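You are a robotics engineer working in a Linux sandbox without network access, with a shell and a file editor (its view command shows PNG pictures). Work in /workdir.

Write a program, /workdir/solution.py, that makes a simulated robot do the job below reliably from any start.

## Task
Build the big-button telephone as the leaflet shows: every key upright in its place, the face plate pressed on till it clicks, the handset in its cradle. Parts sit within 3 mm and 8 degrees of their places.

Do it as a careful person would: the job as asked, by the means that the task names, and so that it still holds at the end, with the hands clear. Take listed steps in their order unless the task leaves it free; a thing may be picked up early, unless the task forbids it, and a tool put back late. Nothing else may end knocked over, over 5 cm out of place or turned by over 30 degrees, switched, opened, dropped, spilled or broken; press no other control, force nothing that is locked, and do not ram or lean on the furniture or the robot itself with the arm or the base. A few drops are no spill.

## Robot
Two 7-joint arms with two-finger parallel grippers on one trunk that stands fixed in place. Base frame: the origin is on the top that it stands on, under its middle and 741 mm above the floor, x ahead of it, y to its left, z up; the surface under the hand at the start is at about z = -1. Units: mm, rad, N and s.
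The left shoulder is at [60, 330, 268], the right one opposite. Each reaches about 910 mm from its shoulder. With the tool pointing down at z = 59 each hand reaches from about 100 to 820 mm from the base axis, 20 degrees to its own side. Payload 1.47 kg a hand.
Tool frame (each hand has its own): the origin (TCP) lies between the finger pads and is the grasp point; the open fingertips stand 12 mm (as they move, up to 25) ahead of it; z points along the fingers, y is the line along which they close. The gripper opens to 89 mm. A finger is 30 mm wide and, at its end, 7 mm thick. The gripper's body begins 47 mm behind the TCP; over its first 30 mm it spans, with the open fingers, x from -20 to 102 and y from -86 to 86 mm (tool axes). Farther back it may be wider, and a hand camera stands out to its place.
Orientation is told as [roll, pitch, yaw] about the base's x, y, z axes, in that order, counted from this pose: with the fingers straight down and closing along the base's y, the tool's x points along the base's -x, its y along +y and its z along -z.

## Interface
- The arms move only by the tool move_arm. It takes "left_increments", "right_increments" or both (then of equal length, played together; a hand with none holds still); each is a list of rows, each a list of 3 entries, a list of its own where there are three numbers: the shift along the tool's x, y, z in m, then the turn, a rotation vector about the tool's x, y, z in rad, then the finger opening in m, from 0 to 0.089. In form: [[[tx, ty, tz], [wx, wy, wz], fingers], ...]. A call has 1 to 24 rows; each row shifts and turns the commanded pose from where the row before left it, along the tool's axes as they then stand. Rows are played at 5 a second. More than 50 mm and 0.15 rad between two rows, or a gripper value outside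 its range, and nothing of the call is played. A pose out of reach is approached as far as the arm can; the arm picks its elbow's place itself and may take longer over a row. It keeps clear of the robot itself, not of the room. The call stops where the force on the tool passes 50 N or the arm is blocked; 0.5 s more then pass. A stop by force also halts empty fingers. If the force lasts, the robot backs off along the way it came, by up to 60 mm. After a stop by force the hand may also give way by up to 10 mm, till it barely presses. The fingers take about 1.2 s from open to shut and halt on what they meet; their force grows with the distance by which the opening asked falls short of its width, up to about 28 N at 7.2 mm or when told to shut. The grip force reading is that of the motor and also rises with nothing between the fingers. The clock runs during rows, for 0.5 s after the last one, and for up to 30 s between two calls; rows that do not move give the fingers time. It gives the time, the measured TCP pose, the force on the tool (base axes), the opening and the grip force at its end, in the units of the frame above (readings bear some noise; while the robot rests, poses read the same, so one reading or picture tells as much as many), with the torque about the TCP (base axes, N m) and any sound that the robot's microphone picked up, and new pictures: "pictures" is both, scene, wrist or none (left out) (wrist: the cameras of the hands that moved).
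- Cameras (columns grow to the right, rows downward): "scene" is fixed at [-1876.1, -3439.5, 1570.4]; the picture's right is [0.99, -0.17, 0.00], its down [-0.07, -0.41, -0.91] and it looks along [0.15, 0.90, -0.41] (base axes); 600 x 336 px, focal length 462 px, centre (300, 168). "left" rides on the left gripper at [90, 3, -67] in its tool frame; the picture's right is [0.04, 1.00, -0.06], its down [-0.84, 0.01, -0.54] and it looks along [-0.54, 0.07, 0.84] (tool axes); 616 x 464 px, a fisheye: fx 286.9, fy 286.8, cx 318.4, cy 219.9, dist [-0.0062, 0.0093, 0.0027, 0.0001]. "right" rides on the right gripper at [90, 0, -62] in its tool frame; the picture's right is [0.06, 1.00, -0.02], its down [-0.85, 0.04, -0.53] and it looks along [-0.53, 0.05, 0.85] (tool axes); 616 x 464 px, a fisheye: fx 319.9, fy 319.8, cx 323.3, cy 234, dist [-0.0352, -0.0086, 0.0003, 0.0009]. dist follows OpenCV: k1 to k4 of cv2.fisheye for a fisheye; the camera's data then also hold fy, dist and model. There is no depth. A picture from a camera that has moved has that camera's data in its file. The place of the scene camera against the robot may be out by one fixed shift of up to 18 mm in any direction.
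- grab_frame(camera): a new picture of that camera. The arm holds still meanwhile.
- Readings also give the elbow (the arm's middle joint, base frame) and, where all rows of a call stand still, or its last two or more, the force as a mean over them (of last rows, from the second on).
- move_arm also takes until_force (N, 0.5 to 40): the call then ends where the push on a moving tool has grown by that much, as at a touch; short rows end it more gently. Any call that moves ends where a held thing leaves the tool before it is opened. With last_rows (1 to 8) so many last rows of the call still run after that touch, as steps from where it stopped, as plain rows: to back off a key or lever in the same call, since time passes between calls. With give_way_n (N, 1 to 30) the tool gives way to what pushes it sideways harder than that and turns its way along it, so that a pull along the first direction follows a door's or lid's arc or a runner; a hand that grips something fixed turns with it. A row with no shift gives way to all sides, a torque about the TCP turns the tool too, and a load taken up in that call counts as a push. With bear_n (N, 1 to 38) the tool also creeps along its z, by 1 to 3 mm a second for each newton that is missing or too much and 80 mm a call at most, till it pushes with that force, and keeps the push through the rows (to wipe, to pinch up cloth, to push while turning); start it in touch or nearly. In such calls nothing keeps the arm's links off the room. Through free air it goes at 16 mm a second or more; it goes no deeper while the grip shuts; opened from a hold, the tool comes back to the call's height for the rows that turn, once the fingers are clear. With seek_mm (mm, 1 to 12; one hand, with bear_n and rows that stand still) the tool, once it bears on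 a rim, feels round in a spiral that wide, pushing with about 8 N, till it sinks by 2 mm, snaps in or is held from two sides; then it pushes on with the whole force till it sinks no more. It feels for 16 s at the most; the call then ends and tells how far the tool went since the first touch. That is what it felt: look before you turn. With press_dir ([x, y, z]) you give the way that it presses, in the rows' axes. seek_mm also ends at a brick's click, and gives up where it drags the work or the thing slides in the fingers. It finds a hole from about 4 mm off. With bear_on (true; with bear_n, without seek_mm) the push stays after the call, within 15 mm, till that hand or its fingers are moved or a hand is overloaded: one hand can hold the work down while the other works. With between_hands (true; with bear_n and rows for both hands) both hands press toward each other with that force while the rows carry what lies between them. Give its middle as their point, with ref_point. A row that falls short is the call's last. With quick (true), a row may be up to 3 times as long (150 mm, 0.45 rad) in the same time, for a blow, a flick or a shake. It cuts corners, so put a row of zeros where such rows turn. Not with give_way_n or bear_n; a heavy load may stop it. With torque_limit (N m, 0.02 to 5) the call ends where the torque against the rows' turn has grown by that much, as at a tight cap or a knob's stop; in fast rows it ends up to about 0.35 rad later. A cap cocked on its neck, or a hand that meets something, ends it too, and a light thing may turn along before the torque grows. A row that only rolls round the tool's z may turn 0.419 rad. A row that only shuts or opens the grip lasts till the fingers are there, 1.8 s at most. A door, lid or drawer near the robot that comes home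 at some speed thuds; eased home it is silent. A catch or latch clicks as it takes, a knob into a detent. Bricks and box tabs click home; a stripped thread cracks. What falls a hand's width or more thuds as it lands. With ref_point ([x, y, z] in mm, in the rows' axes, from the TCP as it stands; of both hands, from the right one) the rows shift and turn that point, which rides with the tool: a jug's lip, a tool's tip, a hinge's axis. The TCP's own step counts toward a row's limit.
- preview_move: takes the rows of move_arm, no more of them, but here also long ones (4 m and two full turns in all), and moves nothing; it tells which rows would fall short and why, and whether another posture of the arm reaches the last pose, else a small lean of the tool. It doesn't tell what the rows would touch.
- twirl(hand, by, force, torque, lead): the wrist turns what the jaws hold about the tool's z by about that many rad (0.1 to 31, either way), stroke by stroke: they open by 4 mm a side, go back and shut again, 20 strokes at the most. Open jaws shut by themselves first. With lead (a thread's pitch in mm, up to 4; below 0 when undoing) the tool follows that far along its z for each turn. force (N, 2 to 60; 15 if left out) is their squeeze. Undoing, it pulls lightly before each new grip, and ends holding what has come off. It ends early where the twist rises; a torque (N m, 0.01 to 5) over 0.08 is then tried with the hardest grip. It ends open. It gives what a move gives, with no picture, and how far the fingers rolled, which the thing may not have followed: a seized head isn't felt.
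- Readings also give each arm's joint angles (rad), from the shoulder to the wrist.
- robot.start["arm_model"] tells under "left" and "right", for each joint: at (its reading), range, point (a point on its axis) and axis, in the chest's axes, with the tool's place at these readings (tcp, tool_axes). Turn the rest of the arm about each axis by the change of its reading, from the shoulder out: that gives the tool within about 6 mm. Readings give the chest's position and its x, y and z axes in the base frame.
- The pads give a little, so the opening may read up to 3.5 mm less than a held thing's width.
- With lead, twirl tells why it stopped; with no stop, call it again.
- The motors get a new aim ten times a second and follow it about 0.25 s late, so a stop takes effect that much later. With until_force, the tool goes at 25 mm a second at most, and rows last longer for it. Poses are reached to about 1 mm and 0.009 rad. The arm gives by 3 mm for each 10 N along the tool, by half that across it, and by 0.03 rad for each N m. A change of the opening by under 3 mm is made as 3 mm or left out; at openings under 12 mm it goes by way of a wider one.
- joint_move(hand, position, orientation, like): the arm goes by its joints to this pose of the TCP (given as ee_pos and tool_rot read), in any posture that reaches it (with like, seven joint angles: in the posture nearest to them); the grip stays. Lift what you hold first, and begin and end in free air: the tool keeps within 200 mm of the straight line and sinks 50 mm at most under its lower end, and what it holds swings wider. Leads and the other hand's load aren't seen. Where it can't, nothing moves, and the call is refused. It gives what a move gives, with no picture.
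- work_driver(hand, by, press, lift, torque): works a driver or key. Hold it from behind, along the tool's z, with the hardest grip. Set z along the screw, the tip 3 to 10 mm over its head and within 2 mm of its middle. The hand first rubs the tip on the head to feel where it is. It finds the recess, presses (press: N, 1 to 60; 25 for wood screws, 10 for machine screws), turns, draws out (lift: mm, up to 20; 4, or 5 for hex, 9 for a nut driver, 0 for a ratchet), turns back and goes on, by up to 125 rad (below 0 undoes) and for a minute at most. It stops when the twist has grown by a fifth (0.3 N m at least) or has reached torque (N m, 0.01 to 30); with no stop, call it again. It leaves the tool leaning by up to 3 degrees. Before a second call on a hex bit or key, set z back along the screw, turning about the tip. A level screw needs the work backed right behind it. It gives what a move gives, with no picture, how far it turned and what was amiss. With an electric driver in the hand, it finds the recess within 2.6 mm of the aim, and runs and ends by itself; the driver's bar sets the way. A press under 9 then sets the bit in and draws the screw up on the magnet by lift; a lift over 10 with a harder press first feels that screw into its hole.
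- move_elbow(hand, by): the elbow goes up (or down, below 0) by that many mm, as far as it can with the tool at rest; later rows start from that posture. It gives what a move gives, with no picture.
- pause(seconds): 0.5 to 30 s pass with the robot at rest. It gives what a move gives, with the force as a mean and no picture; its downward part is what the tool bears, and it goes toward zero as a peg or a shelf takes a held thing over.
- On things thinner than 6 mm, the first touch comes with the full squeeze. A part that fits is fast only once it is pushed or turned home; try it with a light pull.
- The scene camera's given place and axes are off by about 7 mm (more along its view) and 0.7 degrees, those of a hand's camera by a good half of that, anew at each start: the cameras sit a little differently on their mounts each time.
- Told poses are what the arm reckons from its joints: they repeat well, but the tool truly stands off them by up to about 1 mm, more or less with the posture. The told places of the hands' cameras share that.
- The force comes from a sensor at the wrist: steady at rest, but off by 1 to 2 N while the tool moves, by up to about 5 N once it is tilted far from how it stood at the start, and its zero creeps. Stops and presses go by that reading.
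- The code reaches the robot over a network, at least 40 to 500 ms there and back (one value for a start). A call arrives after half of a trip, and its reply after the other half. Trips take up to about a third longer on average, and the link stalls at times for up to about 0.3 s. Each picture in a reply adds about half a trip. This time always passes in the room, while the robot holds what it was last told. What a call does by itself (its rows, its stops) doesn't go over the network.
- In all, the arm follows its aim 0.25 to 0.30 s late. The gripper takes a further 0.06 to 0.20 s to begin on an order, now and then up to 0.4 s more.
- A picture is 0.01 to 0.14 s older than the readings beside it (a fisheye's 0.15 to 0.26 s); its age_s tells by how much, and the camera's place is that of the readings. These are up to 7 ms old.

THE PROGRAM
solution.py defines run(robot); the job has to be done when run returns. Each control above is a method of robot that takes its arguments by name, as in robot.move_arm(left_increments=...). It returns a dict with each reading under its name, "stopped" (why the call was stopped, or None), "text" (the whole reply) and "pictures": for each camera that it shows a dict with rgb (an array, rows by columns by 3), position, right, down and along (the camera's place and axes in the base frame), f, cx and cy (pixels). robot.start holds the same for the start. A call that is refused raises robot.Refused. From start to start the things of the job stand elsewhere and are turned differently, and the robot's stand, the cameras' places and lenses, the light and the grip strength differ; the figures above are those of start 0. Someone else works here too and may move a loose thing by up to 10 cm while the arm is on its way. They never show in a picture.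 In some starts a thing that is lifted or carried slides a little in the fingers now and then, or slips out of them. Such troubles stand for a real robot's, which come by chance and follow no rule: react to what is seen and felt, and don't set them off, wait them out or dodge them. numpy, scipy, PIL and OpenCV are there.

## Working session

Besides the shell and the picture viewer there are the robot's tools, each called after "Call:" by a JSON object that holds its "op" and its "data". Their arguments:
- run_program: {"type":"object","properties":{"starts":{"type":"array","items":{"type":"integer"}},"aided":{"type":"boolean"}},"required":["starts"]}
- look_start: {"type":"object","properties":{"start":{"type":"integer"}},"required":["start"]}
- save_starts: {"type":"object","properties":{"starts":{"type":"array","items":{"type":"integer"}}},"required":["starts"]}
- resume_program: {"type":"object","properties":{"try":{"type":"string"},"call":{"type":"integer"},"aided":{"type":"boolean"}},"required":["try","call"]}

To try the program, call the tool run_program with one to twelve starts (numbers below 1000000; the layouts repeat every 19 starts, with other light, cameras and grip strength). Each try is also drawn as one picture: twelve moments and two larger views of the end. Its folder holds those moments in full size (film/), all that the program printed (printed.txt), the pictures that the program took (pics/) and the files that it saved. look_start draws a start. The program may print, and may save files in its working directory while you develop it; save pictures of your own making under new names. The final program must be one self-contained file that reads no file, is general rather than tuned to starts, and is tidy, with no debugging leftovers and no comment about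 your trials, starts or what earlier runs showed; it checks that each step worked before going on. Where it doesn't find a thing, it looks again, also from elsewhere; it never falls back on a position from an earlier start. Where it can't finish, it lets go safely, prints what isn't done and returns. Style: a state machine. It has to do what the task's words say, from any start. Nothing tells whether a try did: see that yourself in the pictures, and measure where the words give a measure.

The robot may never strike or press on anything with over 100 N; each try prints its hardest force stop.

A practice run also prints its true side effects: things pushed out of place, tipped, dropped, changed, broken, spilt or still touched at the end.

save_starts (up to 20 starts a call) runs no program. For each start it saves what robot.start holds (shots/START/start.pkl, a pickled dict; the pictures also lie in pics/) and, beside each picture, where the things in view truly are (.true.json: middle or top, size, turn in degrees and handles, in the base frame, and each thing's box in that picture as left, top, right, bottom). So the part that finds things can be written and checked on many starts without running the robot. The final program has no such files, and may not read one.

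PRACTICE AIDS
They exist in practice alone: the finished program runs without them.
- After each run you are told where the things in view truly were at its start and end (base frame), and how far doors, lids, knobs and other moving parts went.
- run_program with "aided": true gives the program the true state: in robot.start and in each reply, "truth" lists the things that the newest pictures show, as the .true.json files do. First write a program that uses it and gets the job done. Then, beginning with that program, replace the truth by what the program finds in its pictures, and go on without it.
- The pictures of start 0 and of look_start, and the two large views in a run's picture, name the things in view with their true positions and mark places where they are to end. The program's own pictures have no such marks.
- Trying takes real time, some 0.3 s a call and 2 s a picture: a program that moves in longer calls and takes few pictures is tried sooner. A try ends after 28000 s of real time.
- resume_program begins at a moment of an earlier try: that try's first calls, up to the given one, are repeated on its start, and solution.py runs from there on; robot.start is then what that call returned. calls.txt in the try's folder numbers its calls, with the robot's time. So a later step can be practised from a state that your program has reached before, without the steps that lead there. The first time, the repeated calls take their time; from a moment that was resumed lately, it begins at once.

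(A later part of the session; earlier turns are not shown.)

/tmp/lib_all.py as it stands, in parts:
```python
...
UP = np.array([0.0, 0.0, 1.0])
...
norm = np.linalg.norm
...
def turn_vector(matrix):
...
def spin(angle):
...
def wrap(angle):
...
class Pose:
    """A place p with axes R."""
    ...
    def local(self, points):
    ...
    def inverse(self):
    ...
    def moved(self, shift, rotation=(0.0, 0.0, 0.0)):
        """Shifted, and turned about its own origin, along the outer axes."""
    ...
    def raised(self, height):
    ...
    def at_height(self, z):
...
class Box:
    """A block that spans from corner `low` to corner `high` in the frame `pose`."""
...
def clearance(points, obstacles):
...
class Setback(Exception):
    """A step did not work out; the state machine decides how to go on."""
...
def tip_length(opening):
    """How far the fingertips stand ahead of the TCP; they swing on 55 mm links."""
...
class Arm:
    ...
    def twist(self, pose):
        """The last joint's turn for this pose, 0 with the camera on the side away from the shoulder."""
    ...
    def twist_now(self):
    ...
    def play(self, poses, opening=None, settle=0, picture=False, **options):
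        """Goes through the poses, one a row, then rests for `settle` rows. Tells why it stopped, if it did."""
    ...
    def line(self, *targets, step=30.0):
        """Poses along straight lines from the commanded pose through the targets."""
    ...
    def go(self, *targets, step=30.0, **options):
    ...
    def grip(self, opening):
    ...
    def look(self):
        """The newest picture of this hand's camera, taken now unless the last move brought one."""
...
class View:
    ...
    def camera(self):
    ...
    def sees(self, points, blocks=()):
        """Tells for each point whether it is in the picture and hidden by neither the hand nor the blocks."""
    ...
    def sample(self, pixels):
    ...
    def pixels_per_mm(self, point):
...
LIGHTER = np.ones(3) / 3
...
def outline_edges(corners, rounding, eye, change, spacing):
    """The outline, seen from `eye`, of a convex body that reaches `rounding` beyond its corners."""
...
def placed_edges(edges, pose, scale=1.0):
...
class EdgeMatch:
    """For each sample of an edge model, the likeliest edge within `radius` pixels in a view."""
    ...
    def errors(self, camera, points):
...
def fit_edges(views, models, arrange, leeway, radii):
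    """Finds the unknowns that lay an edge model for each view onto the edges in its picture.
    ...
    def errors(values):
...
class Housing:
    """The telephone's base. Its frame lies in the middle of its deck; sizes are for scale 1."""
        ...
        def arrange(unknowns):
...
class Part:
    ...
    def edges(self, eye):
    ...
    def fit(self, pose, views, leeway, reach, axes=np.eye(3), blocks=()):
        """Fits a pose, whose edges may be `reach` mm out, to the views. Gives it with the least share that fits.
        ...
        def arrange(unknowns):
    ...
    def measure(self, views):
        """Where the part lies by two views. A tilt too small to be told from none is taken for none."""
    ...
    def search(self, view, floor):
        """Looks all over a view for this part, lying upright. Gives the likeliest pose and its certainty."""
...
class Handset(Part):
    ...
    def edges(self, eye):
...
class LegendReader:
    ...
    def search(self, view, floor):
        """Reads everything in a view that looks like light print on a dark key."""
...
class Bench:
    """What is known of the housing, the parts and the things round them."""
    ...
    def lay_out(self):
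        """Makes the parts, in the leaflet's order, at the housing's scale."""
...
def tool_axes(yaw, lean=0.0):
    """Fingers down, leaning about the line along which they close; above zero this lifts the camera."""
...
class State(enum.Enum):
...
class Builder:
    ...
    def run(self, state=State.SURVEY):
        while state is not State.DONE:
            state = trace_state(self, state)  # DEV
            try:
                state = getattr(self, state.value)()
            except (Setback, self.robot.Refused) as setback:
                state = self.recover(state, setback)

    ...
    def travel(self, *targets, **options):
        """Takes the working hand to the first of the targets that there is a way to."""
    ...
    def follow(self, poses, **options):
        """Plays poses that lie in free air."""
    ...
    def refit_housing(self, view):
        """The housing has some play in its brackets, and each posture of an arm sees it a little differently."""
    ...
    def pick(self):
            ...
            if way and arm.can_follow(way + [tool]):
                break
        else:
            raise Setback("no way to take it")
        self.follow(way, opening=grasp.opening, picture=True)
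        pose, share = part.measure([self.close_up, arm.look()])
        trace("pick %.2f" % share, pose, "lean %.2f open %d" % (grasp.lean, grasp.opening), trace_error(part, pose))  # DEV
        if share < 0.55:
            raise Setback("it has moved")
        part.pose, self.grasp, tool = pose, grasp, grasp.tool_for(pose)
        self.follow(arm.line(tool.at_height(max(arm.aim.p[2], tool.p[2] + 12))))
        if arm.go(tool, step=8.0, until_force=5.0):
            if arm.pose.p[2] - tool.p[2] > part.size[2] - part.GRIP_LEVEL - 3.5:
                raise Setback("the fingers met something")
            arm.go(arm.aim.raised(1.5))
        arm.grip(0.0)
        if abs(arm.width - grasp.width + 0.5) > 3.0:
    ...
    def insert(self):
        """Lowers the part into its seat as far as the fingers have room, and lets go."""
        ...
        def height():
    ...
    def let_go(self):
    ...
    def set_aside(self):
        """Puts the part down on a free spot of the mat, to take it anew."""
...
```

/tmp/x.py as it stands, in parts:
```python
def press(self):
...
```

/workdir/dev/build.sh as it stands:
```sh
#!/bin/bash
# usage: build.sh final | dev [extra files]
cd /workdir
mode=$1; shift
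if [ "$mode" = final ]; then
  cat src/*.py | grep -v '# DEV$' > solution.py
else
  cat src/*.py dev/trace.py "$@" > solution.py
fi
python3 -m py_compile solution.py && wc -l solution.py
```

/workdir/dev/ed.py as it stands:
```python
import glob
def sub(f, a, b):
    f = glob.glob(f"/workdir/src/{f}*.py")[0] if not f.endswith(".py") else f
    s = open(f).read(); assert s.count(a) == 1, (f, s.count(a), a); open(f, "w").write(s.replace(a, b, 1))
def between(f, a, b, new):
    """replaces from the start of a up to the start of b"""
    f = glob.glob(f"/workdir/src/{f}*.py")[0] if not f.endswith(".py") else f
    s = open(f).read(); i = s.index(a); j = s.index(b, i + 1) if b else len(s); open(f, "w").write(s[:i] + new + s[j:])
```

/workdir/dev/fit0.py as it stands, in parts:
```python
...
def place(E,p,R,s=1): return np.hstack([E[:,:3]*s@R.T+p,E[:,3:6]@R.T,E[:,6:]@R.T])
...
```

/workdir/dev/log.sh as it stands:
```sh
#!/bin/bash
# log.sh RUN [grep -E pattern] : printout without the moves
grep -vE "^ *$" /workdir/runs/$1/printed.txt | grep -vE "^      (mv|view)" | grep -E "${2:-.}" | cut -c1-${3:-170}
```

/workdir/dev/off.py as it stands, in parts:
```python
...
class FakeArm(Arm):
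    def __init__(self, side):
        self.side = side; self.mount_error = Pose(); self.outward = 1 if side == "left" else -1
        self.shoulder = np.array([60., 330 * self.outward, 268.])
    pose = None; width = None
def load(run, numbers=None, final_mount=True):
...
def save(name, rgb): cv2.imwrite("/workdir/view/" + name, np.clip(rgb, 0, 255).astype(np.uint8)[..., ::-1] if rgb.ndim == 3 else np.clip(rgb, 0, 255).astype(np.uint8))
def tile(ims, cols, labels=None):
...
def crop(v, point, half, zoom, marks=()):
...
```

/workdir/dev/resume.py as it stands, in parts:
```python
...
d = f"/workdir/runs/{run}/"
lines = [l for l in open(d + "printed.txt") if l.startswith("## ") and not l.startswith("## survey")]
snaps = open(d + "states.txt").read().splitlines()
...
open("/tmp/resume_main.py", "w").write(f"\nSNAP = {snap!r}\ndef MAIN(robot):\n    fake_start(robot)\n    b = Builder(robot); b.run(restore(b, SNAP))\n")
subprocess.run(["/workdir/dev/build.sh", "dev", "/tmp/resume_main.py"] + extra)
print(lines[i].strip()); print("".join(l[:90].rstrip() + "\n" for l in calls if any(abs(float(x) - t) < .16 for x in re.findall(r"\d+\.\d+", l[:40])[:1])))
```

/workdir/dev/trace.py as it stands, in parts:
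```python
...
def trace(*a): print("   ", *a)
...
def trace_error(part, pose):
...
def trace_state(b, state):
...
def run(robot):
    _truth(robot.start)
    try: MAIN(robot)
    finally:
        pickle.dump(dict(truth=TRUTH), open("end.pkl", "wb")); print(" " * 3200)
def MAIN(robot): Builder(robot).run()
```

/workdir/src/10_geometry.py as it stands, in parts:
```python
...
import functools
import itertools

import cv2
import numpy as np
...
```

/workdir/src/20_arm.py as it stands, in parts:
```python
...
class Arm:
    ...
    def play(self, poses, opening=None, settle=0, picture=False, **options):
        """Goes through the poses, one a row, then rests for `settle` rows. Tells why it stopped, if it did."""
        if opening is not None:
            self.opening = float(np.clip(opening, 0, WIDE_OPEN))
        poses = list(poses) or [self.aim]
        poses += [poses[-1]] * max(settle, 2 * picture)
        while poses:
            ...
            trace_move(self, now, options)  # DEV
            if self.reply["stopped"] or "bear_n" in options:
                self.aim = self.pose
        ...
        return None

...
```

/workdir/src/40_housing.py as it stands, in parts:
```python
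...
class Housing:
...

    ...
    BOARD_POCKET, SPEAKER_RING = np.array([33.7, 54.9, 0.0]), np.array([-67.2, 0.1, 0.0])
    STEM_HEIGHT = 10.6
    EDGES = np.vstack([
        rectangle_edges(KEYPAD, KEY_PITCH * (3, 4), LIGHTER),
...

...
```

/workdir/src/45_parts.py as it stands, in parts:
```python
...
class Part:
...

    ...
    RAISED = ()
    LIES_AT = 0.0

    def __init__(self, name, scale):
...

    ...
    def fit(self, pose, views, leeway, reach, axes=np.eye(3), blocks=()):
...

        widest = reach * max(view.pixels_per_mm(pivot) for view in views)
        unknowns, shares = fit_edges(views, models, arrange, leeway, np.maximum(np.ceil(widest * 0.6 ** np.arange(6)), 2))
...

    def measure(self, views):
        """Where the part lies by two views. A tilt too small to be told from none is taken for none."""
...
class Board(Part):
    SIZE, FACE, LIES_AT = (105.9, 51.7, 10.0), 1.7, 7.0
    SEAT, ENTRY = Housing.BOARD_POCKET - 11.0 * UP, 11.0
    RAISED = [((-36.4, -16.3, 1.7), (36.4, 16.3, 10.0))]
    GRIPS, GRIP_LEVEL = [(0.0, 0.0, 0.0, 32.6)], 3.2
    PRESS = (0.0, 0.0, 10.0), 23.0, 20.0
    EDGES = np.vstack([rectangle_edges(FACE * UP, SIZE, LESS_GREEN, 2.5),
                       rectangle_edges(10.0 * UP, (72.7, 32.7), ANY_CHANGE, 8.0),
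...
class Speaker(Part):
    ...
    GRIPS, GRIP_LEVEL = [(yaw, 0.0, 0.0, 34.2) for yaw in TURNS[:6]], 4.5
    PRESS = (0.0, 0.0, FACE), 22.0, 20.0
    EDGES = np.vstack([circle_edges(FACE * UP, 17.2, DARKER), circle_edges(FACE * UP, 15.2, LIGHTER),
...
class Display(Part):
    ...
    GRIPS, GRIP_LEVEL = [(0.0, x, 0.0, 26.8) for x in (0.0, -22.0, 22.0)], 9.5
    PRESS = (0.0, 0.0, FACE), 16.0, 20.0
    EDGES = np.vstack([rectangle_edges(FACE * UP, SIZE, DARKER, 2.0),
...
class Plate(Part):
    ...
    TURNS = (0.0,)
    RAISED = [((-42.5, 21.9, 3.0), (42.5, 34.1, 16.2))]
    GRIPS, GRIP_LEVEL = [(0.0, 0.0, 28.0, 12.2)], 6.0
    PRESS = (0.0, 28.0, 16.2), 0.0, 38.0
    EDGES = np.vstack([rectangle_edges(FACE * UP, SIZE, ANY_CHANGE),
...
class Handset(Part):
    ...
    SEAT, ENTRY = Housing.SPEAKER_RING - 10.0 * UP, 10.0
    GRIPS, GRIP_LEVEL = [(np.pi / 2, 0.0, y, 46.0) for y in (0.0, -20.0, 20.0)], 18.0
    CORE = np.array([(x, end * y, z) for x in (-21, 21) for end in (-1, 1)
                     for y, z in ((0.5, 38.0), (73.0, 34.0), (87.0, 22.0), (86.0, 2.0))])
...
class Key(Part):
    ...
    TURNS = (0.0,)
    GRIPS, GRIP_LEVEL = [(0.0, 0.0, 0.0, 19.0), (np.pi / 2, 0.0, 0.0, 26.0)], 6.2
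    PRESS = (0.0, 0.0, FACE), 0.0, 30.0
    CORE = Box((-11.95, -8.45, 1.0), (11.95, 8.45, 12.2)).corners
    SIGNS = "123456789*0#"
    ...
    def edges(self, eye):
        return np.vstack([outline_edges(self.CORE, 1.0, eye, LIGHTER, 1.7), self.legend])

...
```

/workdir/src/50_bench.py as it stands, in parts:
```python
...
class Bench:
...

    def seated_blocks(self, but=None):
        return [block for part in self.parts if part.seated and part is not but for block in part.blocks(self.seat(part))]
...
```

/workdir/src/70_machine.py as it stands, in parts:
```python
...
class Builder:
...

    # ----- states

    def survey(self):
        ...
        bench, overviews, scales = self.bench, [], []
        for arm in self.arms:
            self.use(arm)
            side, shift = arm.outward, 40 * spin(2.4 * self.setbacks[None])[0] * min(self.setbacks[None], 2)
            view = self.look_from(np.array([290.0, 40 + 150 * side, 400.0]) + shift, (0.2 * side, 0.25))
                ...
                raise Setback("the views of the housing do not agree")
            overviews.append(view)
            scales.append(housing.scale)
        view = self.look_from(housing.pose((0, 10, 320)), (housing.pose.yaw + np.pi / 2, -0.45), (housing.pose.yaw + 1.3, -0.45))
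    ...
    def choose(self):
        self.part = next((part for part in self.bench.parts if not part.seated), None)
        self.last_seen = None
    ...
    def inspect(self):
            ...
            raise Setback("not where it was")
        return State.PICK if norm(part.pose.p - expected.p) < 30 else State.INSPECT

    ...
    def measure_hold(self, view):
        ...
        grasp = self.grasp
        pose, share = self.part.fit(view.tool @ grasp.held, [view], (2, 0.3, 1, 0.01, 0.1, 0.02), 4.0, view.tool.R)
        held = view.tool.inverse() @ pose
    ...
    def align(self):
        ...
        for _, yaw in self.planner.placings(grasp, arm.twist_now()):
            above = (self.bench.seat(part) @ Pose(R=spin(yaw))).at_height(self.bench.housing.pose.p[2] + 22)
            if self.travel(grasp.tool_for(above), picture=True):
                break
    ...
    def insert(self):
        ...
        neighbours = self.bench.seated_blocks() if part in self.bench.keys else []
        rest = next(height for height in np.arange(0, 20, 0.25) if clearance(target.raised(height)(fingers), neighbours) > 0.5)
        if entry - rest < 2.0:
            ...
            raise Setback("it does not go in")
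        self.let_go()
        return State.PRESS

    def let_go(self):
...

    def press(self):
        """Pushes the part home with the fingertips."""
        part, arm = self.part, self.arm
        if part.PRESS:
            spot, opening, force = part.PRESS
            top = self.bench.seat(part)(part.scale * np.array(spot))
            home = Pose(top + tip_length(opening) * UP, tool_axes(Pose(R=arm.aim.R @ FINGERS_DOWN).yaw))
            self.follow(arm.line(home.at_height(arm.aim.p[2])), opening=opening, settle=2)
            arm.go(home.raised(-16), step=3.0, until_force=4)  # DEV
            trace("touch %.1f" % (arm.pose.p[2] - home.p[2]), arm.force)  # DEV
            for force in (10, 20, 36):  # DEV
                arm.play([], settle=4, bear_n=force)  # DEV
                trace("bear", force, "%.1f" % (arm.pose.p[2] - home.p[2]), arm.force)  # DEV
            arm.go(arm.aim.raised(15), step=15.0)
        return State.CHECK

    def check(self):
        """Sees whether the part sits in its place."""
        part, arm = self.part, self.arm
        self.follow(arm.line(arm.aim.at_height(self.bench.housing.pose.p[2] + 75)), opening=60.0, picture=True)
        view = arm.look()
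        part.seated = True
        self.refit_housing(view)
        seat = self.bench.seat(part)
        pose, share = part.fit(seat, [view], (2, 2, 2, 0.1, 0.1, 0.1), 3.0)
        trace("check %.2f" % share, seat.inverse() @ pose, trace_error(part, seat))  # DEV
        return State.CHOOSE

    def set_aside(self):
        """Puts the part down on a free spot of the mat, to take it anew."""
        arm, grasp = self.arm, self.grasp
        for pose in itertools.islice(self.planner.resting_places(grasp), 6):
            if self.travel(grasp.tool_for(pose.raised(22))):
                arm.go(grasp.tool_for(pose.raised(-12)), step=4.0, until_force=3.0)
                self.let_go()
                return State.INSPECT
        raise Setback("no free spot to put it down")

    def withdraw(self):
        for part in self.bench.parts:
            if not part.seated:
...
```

```bash
cd /workdir; dev/log.sh 011_start13 "X |BEFORE|check [0-9]|height|hold" 200 | sed "s/'size.*'yaw/yaw/; s/'foot.*//; s/ \+/ /g"
```

```text
 BEFORE {'name': 'one keycap', 'centre': [356.0, 43.0, 37.0], yaw': -92.0, 'tilt': 1, 
 X touch 7.9 [ 0.14 -0.46] [-0.3 0.1 0.6] [-0.02 -0.01 -0.01]
 X give 10 6.3 [ 0.54 -0.66] [-0.6 1.7 8.7] [ 0.01 -0.04 0. ]
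 X give 16 2.7 [ 0.34 -0.36] [-1.2 1.7 14.5] [ 0. 0.06 -0.01]
 X give 22 2.5 [ 0.44 -0.16] [ 0.7 0. 19.8] [-0.08 -0.01 -0.01]
 X give 34 2.4 [ 0.44 -0.16] [ 0.2 0.5 32.2] [-0.05 0.03 -0.01]
 check 0.99 (0.7, 1.6, -0.9) yaw 0.2 tilt 1.6 TRUE-est [ 0.5 -0.7 2.2] yaw -1 tilt 0
 hold 0.97 d [-0.28 0.11 1.01] deg [ 0.06 2.27 -0.09] TRUE-est [0.1 0.8 2.2] yaw -0 tilt 1
 height 7.6 [ 0.4 -0.6 -3.2]
 BEFORE {'name': 'two keycap', 'centre': [353.0, 11.0, 38.0], yaw': -93.0, 'tilt': 2, 
 X touch 9.5 [-0.03 -0.22] [-0.1 0.3 -0.2] [-0.04 -0.02 0. ]
 X step [-0.04 -0.18 8.53] 8.3 [ 0.17 -0.12] [-0.2 0.4 -0.4] [-0.07 -0.03 0. ]
 X step [-0.07 -0.12 7.53] 8.0 [ 0.57 -0.32] [-0.3 0.3 0.7] [-0.04 -0.01 -0.01]
 X step [-0.12 -0.07 6.53] 7.9 [ 0.57 -0.32] [-0.4 0.8 2.7] [-0.03 0.05 0. ]
 X step [-0.18 0.05 5.53] 7.9 [ 0.67 -0.42] [-1.5 1.8 5.2] [ 0. 0.04 -0.01]
 X step [-0.4 0.32 4.53] 7.8 [ 0.67 -0.32] [-0.8 0.6 6.4] [-0.03 -0.01 -0.01]
 X step [-0.52 0.41 3.53] 7.6 [ 0.77 -0.32] [-1.4 1. 8.9] [ 0.03 0. -0.01]
 X step [-0.73 0.56 2.53] 6.5 [ 0.47 -0.52] [-1.4 1.2 9.3] [ 0.01 0.04 -0.01]
 X step [-0.94 0.74 1.53] 5.7 [ 0.57 -0.32] [-1.7 1.4 9.6] [ 0.01 0.04 -0.01]
 X step [-1.2 0.95 0.53] 5.4 [ 0.37 -0.32] [-0.9 1.4 10.3] [0.05 0.01 0. ]
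 X step [-1.33 1.16 -0.47] 5.0 [ 0.37 -0.22] [-0.9 1.3 10.6] [0.07 0. 0. ]
 X step [-1.47 1.35 -1.47] 3.9 [ 0.27 -0.22] [-0.9 1.4 10.8] [0.07 0.02 0. ]
 X step [-1.6 1.56 -2.47] 2.8 [-0.13 -0.22] [-0.4 0.3 9.9] [0.02 0.01 0.02]
 X step [-1.66 1.61 -3.47] 2.4 [-0.13 -0.22] [-1.5 0.5 11.8] [-0.01 0.04 0. ]
 X step [-1.89 1.68 -4.47] 2.3 [-0.13 -0.32] [-2.8 1.6 15.7] [0.05 0.06 0. ]
 X step [-2.31 1.92 -5.47] 2.3 [ 0.17 -0.42] [-3.7 2.7 18.5] [0.08 0.09 0. ]
 X step [-2.86 2.33 -6.47] 2.3 [ 0.17 -0.52] [-2.8 2.9 20.4] [0.12 0.06 0. ]
 check 0.97 (1.5, 0.5, -0.6) yaw -0.2 tilt 1.3 TRUE-est [ 0.6 -0.2 2.5] yaw -1 tilt 0
 hold 0.95 d [-0.31 0.53 0.45] deg [-0.06 2.18 0.07] TRUE-est [ 1.2 -2.1 2.6] yaw -0 tilt 1
 height 8.5 [-0.3 0.3 0.4]
 BEFORE {'name': 'three keycap', 'centre': [353.0, -23.0, 39.0], yaw': -92.0, 'tilt': 4, 
 X touch 9.2 [-0.27 -0. ] [-0.1 0.2 -0.1] [-0.03 -0.01 0. ]
 X slant 2.6 [-0.37 0.1 ] [-1.5 3.8 20.8] [ 0.06 0.02 -0.01]
 check 0.85 (-1.2, 0.3, -0.4) yaw -0.1 tilt 1.1 TRUE-est [ 0.8 -1.4 2.1] yaw -1 tilt 0
```

```bash
cd /workdir; PYTHONPATH=dev python3 - <<'EOF'
from ed import *
sub("70", "            state = trace_state(self, state)  # DEV\n", "            state = trace_state(self, state)  # DEV\n            if state is State.DONE: break  # DEV\n")
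EOF
cat >> dev/off.py <<'EOF'
TRUE_NAME = dict(zip(["key " + c for c in "123456789*0#"], [n + " keycap" for n in "one two three four five six seven eight nine star zero hash".split()]))
TRUE_NAME.update({"circuit board": "telephone circuit board", "speaker": "speaker capsule", "display": "display module", "face plate": "face plate", "handset": "cordless handset"})
def steps(run):
    """list of dict(state, name, snap, views, lines)"""
    d = glob.glob(f"/workdir/runs/{run}")[0]; out = []
    snaps = [eval(l.replace("np.float64", "").replace("np.True_", "True").replace("np.False_", "False"))[1] for l in open(d + "/states.txt")]; cur = None
    for l in open(d + "/printed.txt"):
        if l.startswith("## ") and not l.startswith("## survey"):
            w = l.split(); cur = dict(state=w[1], name=" ".join(w[2:-5]), snap=snaps[len(out)], views=[], lines=[]); out.append(cur)
        elif cur is not None:
            if l.startswith("      view"): cur["views"].append(int(l.split()[1]))
            cur["lines"].append(l.rstrip())
    return out
_benches = {}
def bench_of(snap):
    s = snap["housing"][1]
    if s not in _benches:
        B = _benches[s] = Bench([FakeArm("left"), FakeArm("right")]); B.housing = Housing(Pose(), s); B.lay_out()
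        h = np.array(snap["leaflet"][1]); B.fixtures.append(Box(-h, h, Pose(*snap["leaflet"][0])))
    B = _benches[s]; B.housing.pose = Pose(*snap["housing"][0])
    for p, (pose, c, seated) in zip(B.parts, snap["parts"]): p.pose, p.certainty, p.seated = pose and Pose(*pose), c, seated
    return B, (B.parts[snap["part"]] if snap["part"] is not None else None)
EOF
cat > /tmp/a.py <<'EOF'
import sys; sys.path.insert(0, "/workdir/dev")
from off import *
V = load("009_start13"); S = steps("009_start13"); ims = []; lab = []
for st in S:
    if st["state"] in ("pick", "align") and st["name"] in ("key 1", "key 3", "key 6", "key 9", "key *") and not any("has moved" in l for l in st["lines"]):
        B, p = bench_of(st["snap"]); n = st["views"][0]
        if st["state"] == "pick": vs = [V[n - 1], V[n]]; P, sh = p.fit(Pose(p.pose.p, spin(p.pose.yaw)), vs, (5, 5, 6, 1e-5, 1e-5, .1), 2)
        else: vs = [V[n]]; P = V[n].tool @ Pose(*st["snap"]["grasp"][0])
        for v in vs:
            E = p.edges(P.local(v.camera.p) / p.scale); X = P(p.scale * E[:, :3]); X = X[v.sees(X)]
            v.raw = (255 * (np.clip(v.raw / 120., 0, 1)) ** .7).astype(np.uint8)
            ims.append(crop(v, P((0, 0, 7)), 45, 3.5, [X])); lab.append(v.number)
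save("a.png", tile(ims, 6, lab))
EOF
python3 /tmp/a.py
```

```text
(no output)
```

View /workdir/view/a.png

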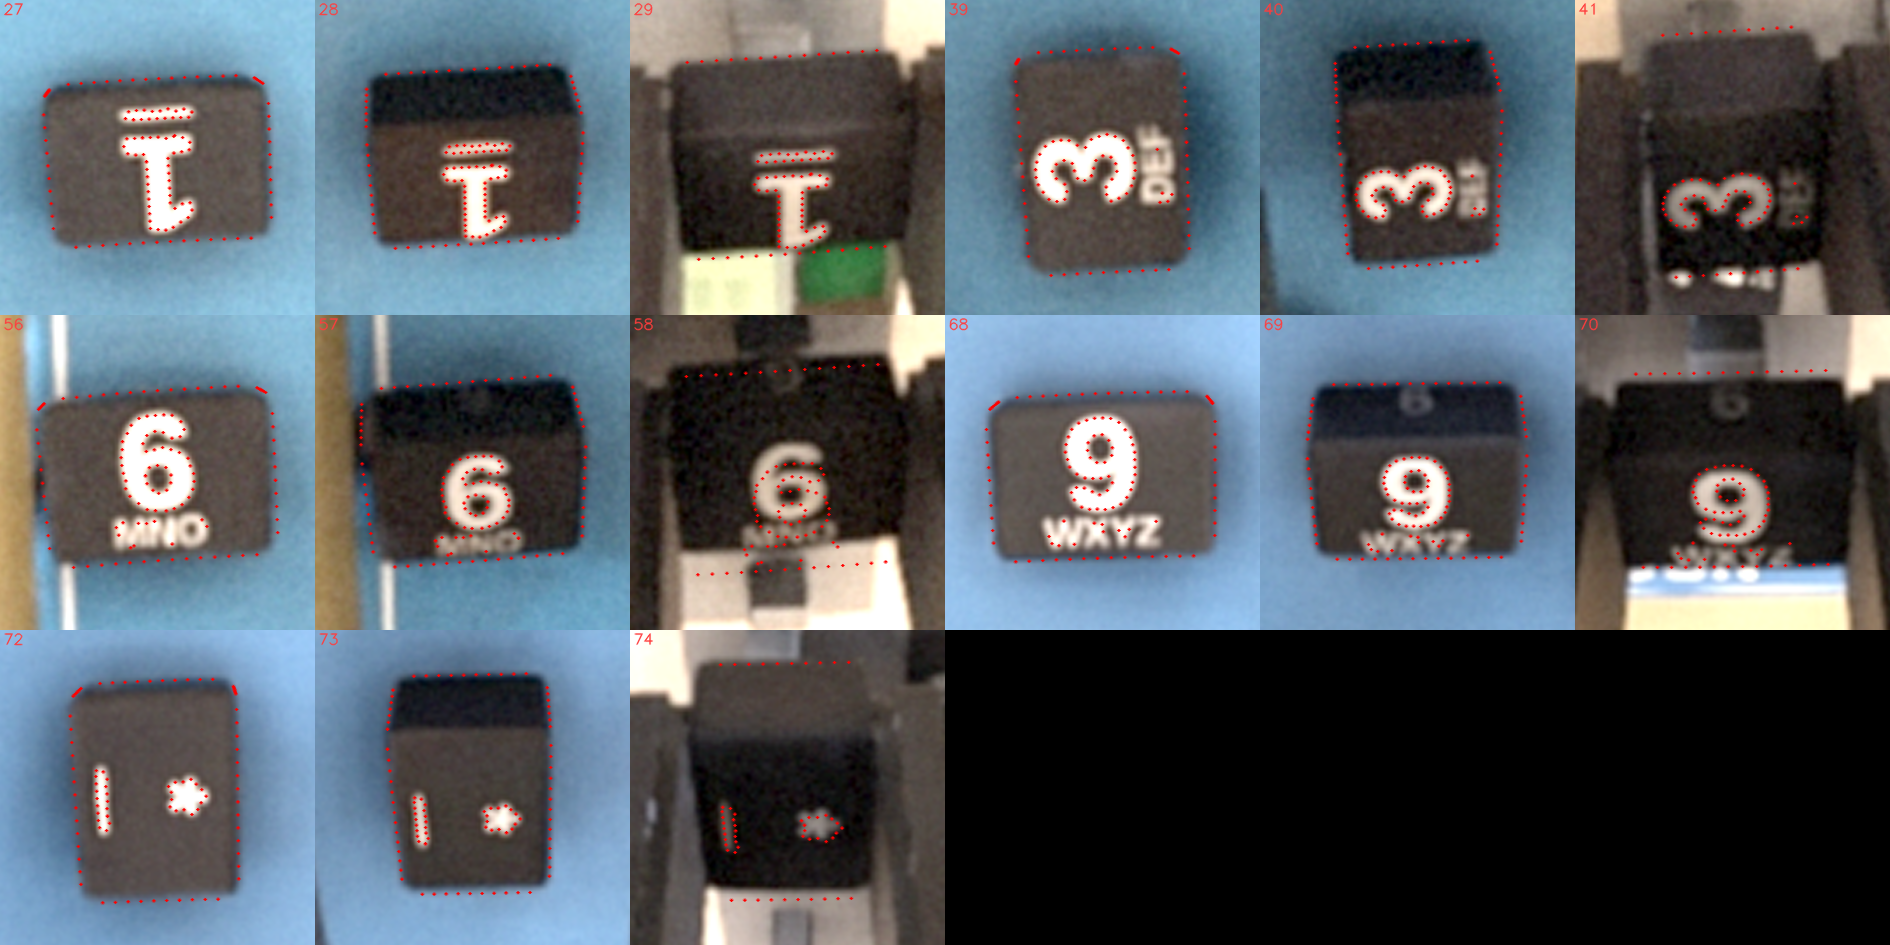

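```bash
cd /workdir; cat > /tmp/a.py <<'EOF'
import sys; sys.path.insert(0, "/workdir/dev")
from off import *
# edge profile symmetry for several gammas on the strong straight edges of held keys
V = load("009_start13", (58, 74, 70, 29)); 
for n, (x0, x1, y0) in ((74, (730, 760, 888)), (58, (690, 735, 547))):
    pass
S = steps("009_start13")
for st in S:
    if st["state"] == "align" and st["name"] in ("key 6", "key *"):
        B, p = bench_of(st["snap"]); v = V[st["views"][0]]; P = v.tool @ Pose(*st["snap"]["grasp"][0])
        P, sh = p.fit(P, [v], (2, .3, 1, .01, .1, .02), 4, v.tool.R)
        E = placed_edges(outline_edges(p.CORE, 1., P.local(v.camera.p) / p.scale, LIGHTER, .5), P, p.scale); E = E[v.sees(E[:, :3])]
        m = EdgeMatch(v, v.camera, E, 2); o = np.arange(-5, 5.1, .5)
        v.rgb = v.raw.astype(np.float32)
        prof = v.sample(m.pixels[:, None] + o[:, None] * m.normal[:, None])[..., 1]
        prof = prof[(prof[:, -1] > 55) & (prof[:, 0] < 20)].mean(0); print(prof.round().astype(int))
        for g in (1, 1.5, 2.2):
            d = np.diff(prof ** g); c = (o[1:] + o[:-1]) / 2; d = np.clip(d, 0, None); w = d / d.sum(); mu = w @ c; sd = np.sqrt(w @ (c - mu) ** 2)
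            print(g, "mean %.2f sd %.2f skew %.2f" % (mu, sd, w @ (c - mu) ** 3 / sd ** 3), (100 * w).round().astype(int)[3:-2])
EOF
python3 /tmp/a.py
```

```text
[ 5  6  6  6  6  6  7 12 20 33 48 63 75 84 89 91 92 92 92 92 92]
1 mean 0.03 sd 1.14 skew -0.36 [ 0  0  1  5  9 16 16 18 13 11  6  3  1  0  0]
1.5 mean 0.35 sd 1.04 skew -0.28 [ 0  0  0  2  6 12 16 20 17 14  8  4  1  0  0]
2.2 mean 0.67 sd 0.93 skew -0.16 [ 0  0  0  1  2  7 13 20 20 19 11  6  1  0  0]
[ 5  5  5  5  5  5  5  5 11 20 33 44 55 60 64 66 67 67 66 66 66]
1 mean 0.18 sd 0.98 skew 0.04 [ 0  0  0  0  9 14 21 18 17  9  6  3  1  0  0]
1.5 mean 0.44 sd 0.94 skew 0.06 [ 0  0  0  0  5 10 19 19 21 12  9  4  2  0  0]
2.2 mean 0.72 sd 0.87 skew 0.08 [ 0  0  0  0  2  5 14 19 25 15 12  5  2  0  0]
```

```bash
cd /workdir; cat > /tmp/a.py <<'EOF'
import sys; sys.path.insert(0, "/workdir/dev")
from off import *
# residuals of the key outline by kind of edge and view, with the pose fitted (level, z fixed by stereo)
V = load("009_start13"); S = steps("009_start13"); R = collections.defaultdict(list)
def res(p, P, v, tag):
    eye = P.local(v.camera.p) / p.scale
    E0 = p.edges(eye); E = placed_edges(E0, P, p.scale); k = v.sees(E[:, :3]); n = len(E0) - len(p.legend)
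    kind = np.where(np.arange(len(E0)) >= n, "legend", np.where(abs(E0[:, 5]) > .5, "upright", np.where(E0[:, 2] < 4, "bottom", np.where(E0[:, 8] > .35, "top far", "top side"))))
    m = EdgeMatch(v, v.camera, E[k], 2); e = -m.errors(v.camera, E[k, :3]); kind = kind[k][m.found]
    for c in set(kind): R[tag, v.arm.side, c].append(np.median(e[kind == c]))
    R[tag, v.arm.side, "px/mm"].append(v.pixels_per_mm(P.p))
for st in S:
    if st["state"] in ("pick", "align") and "key" in st["name"] and not any("has moved" in l for l in st["lines"]):
        B, p = bench_of(st["snap"]); n = st["views"][0]
        if st["state"] == "pick":
            vs = [V[n - 1], V[n]]; P, sh = p.fit(Pose(p.pose.p, spin(p.pose.yaw)), vs, (5, 5, 6, 1e-5, 1e-5, .1), 2)
            res(p, P, vs[0], "close"); res(p, P, vs[1], "pre")
            for m in (13, 14, 15, 16, 4):
                if norm((V[m].camera.p - P.p)[:2]) < .5 * V[m].camera.p[2]:
                    Q, sh = p.fit(P, [V[m]], (5, 5, 1e-5, 1e-5, 1e-5, .1), 2)
                    if sh > .6: res(p, Q, V[m], "survey" if m > 4 else "over")
        else:
            v = V[n]; P, sh = p.fit(v.tool @ Pose(*st["snap"]["grasp"][0]), [v], (3, 1, 1e-5, 1e-5, 1e-5, .02), 3, v.tool.R); res(p, P, v, "hand")
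for tag in ("over", "survey", "close", "pre", "hand"):
    for side in ("left", "right"):
        print(tag, side, *["%s %.2f±%.2f |" % (k[2], np.mean(x), np.std(x)) for k, x in sorted(R.items()) if k[:2] == (tag, side)])
EOF
python3 /tmp/a.py
```

```text
over left
over right bottom -0.03±0.07 | legend -0.36±0.10 | px/mm 0.71±0.02 | top far 0.91±0.00 | top side -0.15±0.15 | upright -0.28±0.04 |
survey left
survey right bottom 0.08±0.19 | legend -0.20±0.11 | px/mm 1.26±0.05 | top far -0.14±0.20 | top side 0.08±0.19 | upright -0.23±0.11 |
close left bottom -0.05±0.19 | legend -0.05±0.09 | px/mm 2.11±0.14 | top far 0.31±0.00 | top side -0.06±0.20 | upright -0.67±0.22 |
close right bottom 0.06±0.27 | legend -0.05±0.05 | px/mm 2.16±0.02 | top side 0.05±0.09 | upright -0.62±0.27 |
pre left bottom -0.40±0.34 | legend -0.06±0.06 | px/mm 2.13±0.04 | top far -0.67±0.25 | top side -0.16±0.24 | upright -0.41±0.18 |
pre right bottom -0.25±0.26 | legend -0.03±0.09 | px/mm 2.12±0.01 | top far -0.86±0.43 | top side -0.02±0.13 | upright -0.50±0.18 |
hand left bottom -0.88±0.61 | legend 0.10±0.08 | px/mm 2.41±0.03 | top far -1.27±0.27 | upright -1.06±0.00 |
hand right bottom -0.43±0.37 | legend 0.04±0.08 | px/mm 2.39±0.01 | top far -1.26±0.39 |
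```

```bash
cd /workdir; ls runs/009_start13 | grep -v "^w[0-9]"; ls runs/009_start13/film runs/009_start13/pics | tr '\n' ' ' | cut -c1-700; du -sh runs/009_start13 runs/009_start13/pics; df -h . | tail -1; grep -n "" runs/009_start13/printed.txt | awk -F: '/## pick key 6/,/## press key 6/' | grep " mv " | sed 's/ q \[[^]]*\]//' | cut -c10-140
```

```text
calls.txt
end.pkl
film
film.png
pics
printed.txt
solution.py
states.txt
runs/009_start13/film: 00_0s.png 01_25s.png 02_66s.png 03_103s.png 04_129s.png 05_181s.png 06_228s.png 07_317s.png 08_392s.png 09_489s.png 10_675s.png 11_749s.png  runs/009_start13/pics: 000_left.json 000_left.png 000_right.json 000_right.png 000_scene.json 000_scene.png 006_left.json 006_left.png 009_left.json 009_left.png 012_left.json 012_left.png 014_left.json 014_left.png 019_right.json 019_right.png 022_right.json 022_right.png 025_right.json 025_right.png 027_right.json 027_right.png 030_right.json 030_right.png 034_right.json 034_right.png 037_right.json 037_right.png 045_right.json 045_right.png 062_right.json 062_right.png 064_right.json 064_right.png 067_right.json 067_right.png 0
77M	runs/009_start13
/dev/vda        252G  1.8G   80G   3% /
 mv l t438.2 n5 [543.9 277.8  51.4] rot [ 0.  -0.2 90.2] e [-0.3 -0.3 -0.5] F [-0.2  0.4  0. ] w 43.3 0.1   
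 mv l t439.4 n1 [543.9 277.9  51.5] rot [-0.1 -0.2 91.2] e [-0.3 -0.  -0.3] F [-0.2  0.3  0. ] w 43.3 0.0   
 mv l t440.9 n3 [544.5 278.3  32.2] rot [ 0.  -0.2 91.2] e [ 0.3  0.4 -0.7] F [-0.2  0.4 -0.2] w 43.3 0.0 {'until_force': 5.0}  
 mv l t442.5 n1 [544.6 278.1  32.3] rot [ 0.  -0.2 91.2] e [ 0.4  0.2 -0.6] F [-0.3  0.3 -0.2] w 26.9 27.8   
 mv l t443.7 n2 [544.6 278.6  46.5] rot [ 0.  -0.2 91.2] e [ 0.4  0.7 -0.4] F [-0.4  0.3 -0.5] w 26.9 27.4   
 mv l t447.9 n16 [325.9 -21.5  74.6] rot [  0.1  -0.3 177.3] e [-0.1  0.3  0.2] F [-0.2  0.3 -0.1] w 26.9 27.6   
 mv l t449.4 n3 [324.  -21.5  69. ] rot [  0.3  -2.9 176.8] e [-0.2  0.5  0.4] F [-0.5  0.4  0.3] w 26.9 28.2   
 mv l t450.8 n3 [324.3 -21.8  67.5] rot [  0.3  -2.9 176.8] e [0.1 0.1 6.1] F [-0.3  0.4  0. ] w 26.9 28.0 {'until_force': 5.0} sto
 mv l t460.9 n3 [326.6 -22.   61.9] rot [  0.1  -1.8 177.8] e [ 2.3 -0.2 -5.6] F [0.4 0.3 0.5] w 26.9 27.7 {'bear_n': 6.0, 'seek_mm
 mv l t462.1 n1 [326.9 -22.3  62.6] rot [  0.1  -1.8 177.8] e [ 0.3 -0.3  0.7] F [ 0. -1.  2.] w 30.8 0.2   
 mv l t463.3 n2 [326.7 -22.4  74.4] rot [  0.1  -1.8 177.8] e [ 0.1 -0.4  0.1] F [-0.4  0.2 -0.2] w 30.8 0.0   
```

```bash
cd /workdir; PYTHONPATH=dev python3 - <<'EOF'
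from ed import *
# --- fits
between("45", "        widest = reach * max(", "    def measure(", '''        sharpness, best = max(view.pixels_per_mm(pivot) for view in views), (pose, 0.0)
        for widest in (reach / 3, reach):
            radii = np.maximum(np.ceil(widest * sharpness * 0.65 ** np.arange(6)), 2)
            unknowns, shares = fit_edges(views, models, arrange, leeway, radii)
            if min(shares) > best[1] + 0.02:
                best = arrange(unknowns)[0], min(shares)
        return best

''')
sub("45", "CORE = Box((-11.95, -8.45, 1.0), (11.95, 8.45, 12.2)).corners", "CORE = Box((-10.95, -7.45, 1.8), (10.95, 7.45, 11.1)).corners")
sub("45", "outline_edges(self.CORE, 1.0, eye, LIGHTER, 1.7)", "outline_edges(self.CORE, 2.0, eye, LIGHTER, 1.4)")
sub("45", "26.0)], 6.2\n    PRESS = (0.0, 0.0, FACE), 0.0, 30.0\n", "26.0)], 6.0\n    RELEASE, PRESS = 6.0, ((0.0, 0.0, FACE), 0.0, (14.0, 30.0, 38.0))\n")
sub("45", "    PRESS = (0.0, 0.0, 10.0), 23.0, 20.0\n", "")
sub("45", "PRESS = (0.0, 0.0, FACE), 22.0, 20.0", "PRESS = (0.0, 0.0, FACE), 18.0, (8.0, 20.0, 35.0)")
sub("45", "PRESS = (0.0, 0.0, FACE), 16.0, 20.0", "PRESS = (0.0, 0.0, FACE), 13.0, (12.0, 24.0, 35.0)")
sub("45", "PRESS = (0.0, 28.0, 16.2), 0.0, 38.0", "PRESS, CLICKS = ((0.0, 28.0, 16.2), 0.0, (14.0, 26.0, 38.0)), True")
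sub("45", "28.0, 12.2)], 6.0", "28.0, 13.6)], 4.8")
sub("45", "((-42.5, 21.9, 3.0), (42.5, 34.1, 16.2))", "((-43.0, 21.2, 3.0), (43.0, 34.8, 16.2))")
sub("45", "    LIES_AT = 0.0\n", "    LIES_AT = RELEASE = 0.0\n    HOVER = (0.0, 0.0, 22.0)\n    CLICKS = False\n")
sub("45", "for y in (0.0, -20.0, 20.0)], 18.0\n", "for y in (0.0, -20.0, 20.0)], 20.0\n    HOVER = (-70.0, 0.0, 30.0)\n")
sub("45", "Housing.BOARD_POCKET - 11.0 * UP, 11.0", "Housing.BOARD_POCKET - 11.4 * UP, 11.4")
# --- arm
sub("20", "        self.mount_error = Pose()\n", "        self.mount_error = Pose()\n        self.clicked = False\n")
sub("20", '''            if self.reply["stopped"] or "bear_n" in options:''', '''            self.clicked |= bool(re.search("heard:.*(snap|click)", self.reply["text"]))
            if self.reply["stopped"] or "bear_n" in options:''')
sub("10", "import itertools\n", "import itertools\nimport re\n")
# --- machine
sub("70", '''            overviews.append(view)
''', '''            self.feel_deck()
            overviews.append(view)
''')
sub("70", '''    # ----- states
''', '''    def feel_deck(self):
        """Touches the housing's deck, and makes the heights that the camera tells agree with those of the fingertips."""
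        arm, housing = self.arm, self.bench.housing
        spot = housing.spot(Housing.BARE_SPOT).raised(tip_length(0.0))
        poses = [spot @ Pose(R=tool_axes(yaw)) for yaw in (np.pi / 2, -np.pi / 2)]
        poses.sort(key=lambda pose: abs(arm.twist(pose)))
        if not self.travel(*(pose.raised(14) for pose in poses), opening=0.0, settle=3):
            raise Setback("no way to the housing's deck")
        arm.go(arm.aim.raised(-24), step=3.0, until_force=3.0)
        arm.play([], settle=2, bear_n=5.0)
        error = (arm.pose.p[2] - spot.p[2]) * UP
        trace("deck felt", error[2])  # DEV
        self.follow(arm.line(arm.aim.raised(15)))
        if norm(error) > 4:
            raise Setback("the deck is not felt where it was seen")
        housing.pose = housing.pose.moved(error)
        arm.mount_error = arm.mount_error.moved(error @ (arm.pose @ arm.camera_in_tool).R)

    # ----- states
''')
sub("40", "    STEM_HEIGHT = 10.6\n", "    BARE_SPOT, STEM_HEIGHT = (-29.0, -10.0, 0.0), 10.6\n")
sub("70", "(2, 0.3, 1, 0.01, 0.1, 0.02), 4.0, view.tool.R)", "(0.4, 0.3, 2, 0.01, 0.05, 0.01), 6.0, view.tool.R)")
sub("70", '''            above = (self.bench.seat(part) @ Pose(R=spin(yaw))).at_height(self.bench.housing.pose.p[2] + 22)
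''', '''            above = self.bench.housing.spot(part.SEAT * (1, 1, 0) + part.HOVER) @ Pose(R=spin(yaw))
''')
sub("70", "np.arange(0, 20, 0.25) if clearance(target.raised(height)(fingers), neighbours) > 0.5)", "np.arange(part.RELEASE, 30, 0.25) if clearance(target.raised(height)(fingers), neighbours) > 0)")
sub("70", '''        self.let_go()
        return State.PRESS
''', '''        if not part.PRESS and height() > 2.5:
            arm.play([], settle=4, bear_n=12.0, give_way_n=1.0)
            trace("height after push %.1f" % height(), arm.force)  # DEV
        self.let_go()
        return State.PRESS if part.PRESS else State.CHECK
''')
sub("70", '''        self.part = next((part''', '''        for arm in self.arms:
            arm.clicked = False
        self.part = next((part''')
between("70", "    def press(self):", "    def set_aside(self):", '''    def press(self):
        """Pushes the part home with the fingertips, giving way sideways so that it stays straight."""
        part, arm = self.part, self.arm
        spot, opening, forces = part.PRESS
        top = self.bench.seat(part) @ Pose(part.scale * np.array(spot) + tip_length(opening) * UP)
        homes = [top @ Pose(R=tool_axes(grip[0] + flip)) for grip in part.GRIPS for flip in (0.0, np.pi)]
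        home = min(homes, key=lambda pose: abs(arm.twist(pose) - arm.twist_now()))
        above = home.raised(part.scale * part.ENTRY + 4)
        if norm(arm.aim.p[:2] - home.p[:2]) < 8 and norm(turn_vector(arm.aim.R @ home.R.T)) < 0.3:
            self.follow(arm.line(above), opening=opening, settle=3)
        elif not self.travel(above, opening=opening, settle=3):
            raise Setback("no way to press it")
        arm.go(home.raised(-6), step=4.0, until_force=3.0)
        heights = [arm.pose.p[2] - home.p[2]]
        for force in forces:
            if heights[-1] < -4:
                break
            arm.play([], settle=5, bear_n=force, give_way_n=1.0)
            heights.append(arm.pose.p[2] - home.p[2])
            at_rest = heights[-1] < 1.0 and heights[-2] - heights[-1] < 0.8
            if heights[-1] > part.ENTRY - 1.5 or (arm.clicked if part.CLICKS else at_rest):
                break
        trace("press", np.round(heights, 1), arm.force, arm.clicked)  # DEV
        self.follow(arm.line(arm.aim.raised(15)))
        if abs(heights[-1]) > 1.8:
            raise Setback("it is not home")
        return State.CHECK

    def check(self):
        """Sees whether the part sits in its place."""
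        part, arm = self.part, self.arm
        self.follow(arm.line(arm.aim.at_height(self.bench.housing.pose.p[2] + 75)), opening=60.0, picture=True)
        view = arm.look()
        part.seated = True
        self.refit_housing(view)
        seat = self.bench.seat(part)
        pose, share = part.fit(seat, [view], (1, 1, 0.3, 0.01, 0.01, 0.05), 3.0, blocks=self.bench.seated_blocks(part))
        trace("check %.2f" % share, seat.inverse() @ pose, trace_error(part, seat))  # DEV
        return State.CHOOSE

''')
sub("70", '''        return State.PICK if norm(part.pose.p - expected.p) < 30 else State.INSPECT''', '''        if part.PRESS and bench.is_started(part):
            return State.PRESS
        return State.PICK if norm(part.pose.p - expected.p) < 30 else State.INSPECT''')
sub("50", '''    def seated_blocks(''', '''    def is_started(self, part):
        """Tells whether a part has begun to go into its seat."""
        pose = self.seat(part).inverse() @ part.pose
        turned = min(abs(wrap(pose.yaw - yaw)) for yaw in part.TURNS)
        return norm(pose.p[:2]) < 3 and pose.p[2] < part.ENTRY - 1.5 and turned < 0.3 and pose.tilt < 0.2

    def seated_blocks(''')
sub("dev/trace.py", '''        pickle.dump(dict(truth=TRUTH), open("end.pkl", "wb")); print(" " * 3200)''', '''        pickle.dump(dict(truth=TRUTH), open("end.pkl", "wb")); sys.stdout.flush(); sys.stdout = sys.__stdout__''')
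sub("dev/trace.py", '''    try: MAIN(robot)
''', '''    sys.stdout = open("log.txt", "w")
    try: MAIN(robot)
    except Exception:
        import traceback; traceback.print_exc(file=sys.stdout); print("CRASH", traceback.format_exc()[-300:], file=sys.__stdout__)
''')
EOF
sed -i 's#/workdir/runs/$1/printed.txt#$(ls /workdir/runs/$1/log.txt 2>/dev/null || ls /workdir/runs/$1/printed.txt)#; s/^grep -vE "^ \*\$"/grep -hvE "^ *$"/' dev/log.sh
sed -i 's#open(d + "printed.txt")#open(d + "log.txt")#' dev/resume.py; sed -i 's#open(d + "/printed.txt")#open(d + "/log.txt")#' dev/off.py; cp runs/009_start13/printed.txt runs/009_start13/log.txt
cat > dev/t_replay.py <<'EOF'
import sys; sys.path.insert(0, "/workdir/dev")
import off; from off import *
off.trace = lambda *a: None
for run in sys.argv[1:]:
    V = load(run); S = steps(run)
    for st in S:
        if not st["views"]: continue
        B, p = bench_of(st["snap"]); n = st["views"][0]
        if st["state"] == "pick":
            P, sh = p.measure([V[n - 1], V[n]]); print("\n%s %s pick %.2f z %.1f tilt %.0f" % (st["name"][:7], V[n].arm.side[0], sh, P.p[2], np.degrees(P.tilt)), end=" ")
        if st["state"] == "align":
            v = V[n]; H = Pose(*st["snap"]["grasp"][0]); P, sh = p.fit(v.tool @ H, [v], (0.4, 0.3, 2, 0.01, 0.05, 0.01), 6., v.tool.R); h = v.tool.inverse() @ P
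            print("hold %.2f" % sh, h.p - H.p, np.degrees(turn_vector(h.R @ H.R.T))[1].round(1), end="")
EOF
python3 dev/t_replay.py 009_start13; echo; dev/build.sh dev
```

```text
circuit r pick 0.92 z 9.0 tilt 0 hold 0.88 [-0.59 -0.1   0.38] -0.1
speaker l pick 0.39 z -1.6 tilt 0 
speaker l pick 0.91 z 0.3 tilt 0 hold 0.72 [-0.22 -0.08 -0.24] -0.6
display r pick 0.96 z 1.8 tilt 0 hold 0.73 [ 0.23 -0.33  1.28] -0.1
key 1 l pick 0.90 z 0.3 tilt 0 hold 0.95 [ 0.34  0.21 -0.19] 0.2
key 2 l pick 0.98 z 1.1 tilt 0 hold 0.99 [0.01 0.34 0.78] 0.0
key 3 l pick 0.40 z 1.0 tilt 0 
key 3 l pick 0.42 z 0.6 tilt 0 
key 3 l pick 0.80 z 0.7 tilt 0 hold 0.99 [-0.05  0.27 -0.25] 0.2
key 4 l pick 0.89 z 0.9 tilt 0 hold 0.92 [ 0.21 -0.1   1.25] -0.0
key 5 l pick 0.30 z 1.5 tilt 0 
key 5 l pick 0.92 z 1.1 tilt 0 hold 0.99 [-0.06  0.09  0.54] -0.3
key 6 l pick 0.78 z 2.2 tilt 0 hold 0.95 [-0.04 -0.03  2.71] -0.4
key 7 l pick 0.83 z 1.1 tilt 0 hold 0.99 [0.27 0.18 0.05] 0.9
key 8 r pick 0.89 z 2.5 tilt 0 hold 0.90 [ 0.21 -0.05 -0.06] 0.5
key 9 r pick 0.82 z 1.9 tilt 0 hold 0.97 [ 0.16 -0.08 -1.08] 0.1
key * r pick 0.93 z 2.4 tilt 0 hold 0.93 [ 0.26 -0.33  0.49] 0.4
key 0 r pick 0.83 z 2.6 tilt 0 hold 0.96 [ 0.17 -0.2   0.43] 1.0
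key # r pick 0.88 z 3.0 tilt 0 hold 0.98 [ 0.01 -0.16 -0.01] 0.6
face pl r pick 0.89 z 8.9 tilt 0 
face pl r pick 0.92 z 9.0 tilt 0 hold 0.78 [-0.19  0.25 -0.17] -0.0
handset l pick 0.92 z 0.1 tilt 0 hold 0.87 [ 0.77 -0.38  0.5 ] -0.2
1540 solution.py
```

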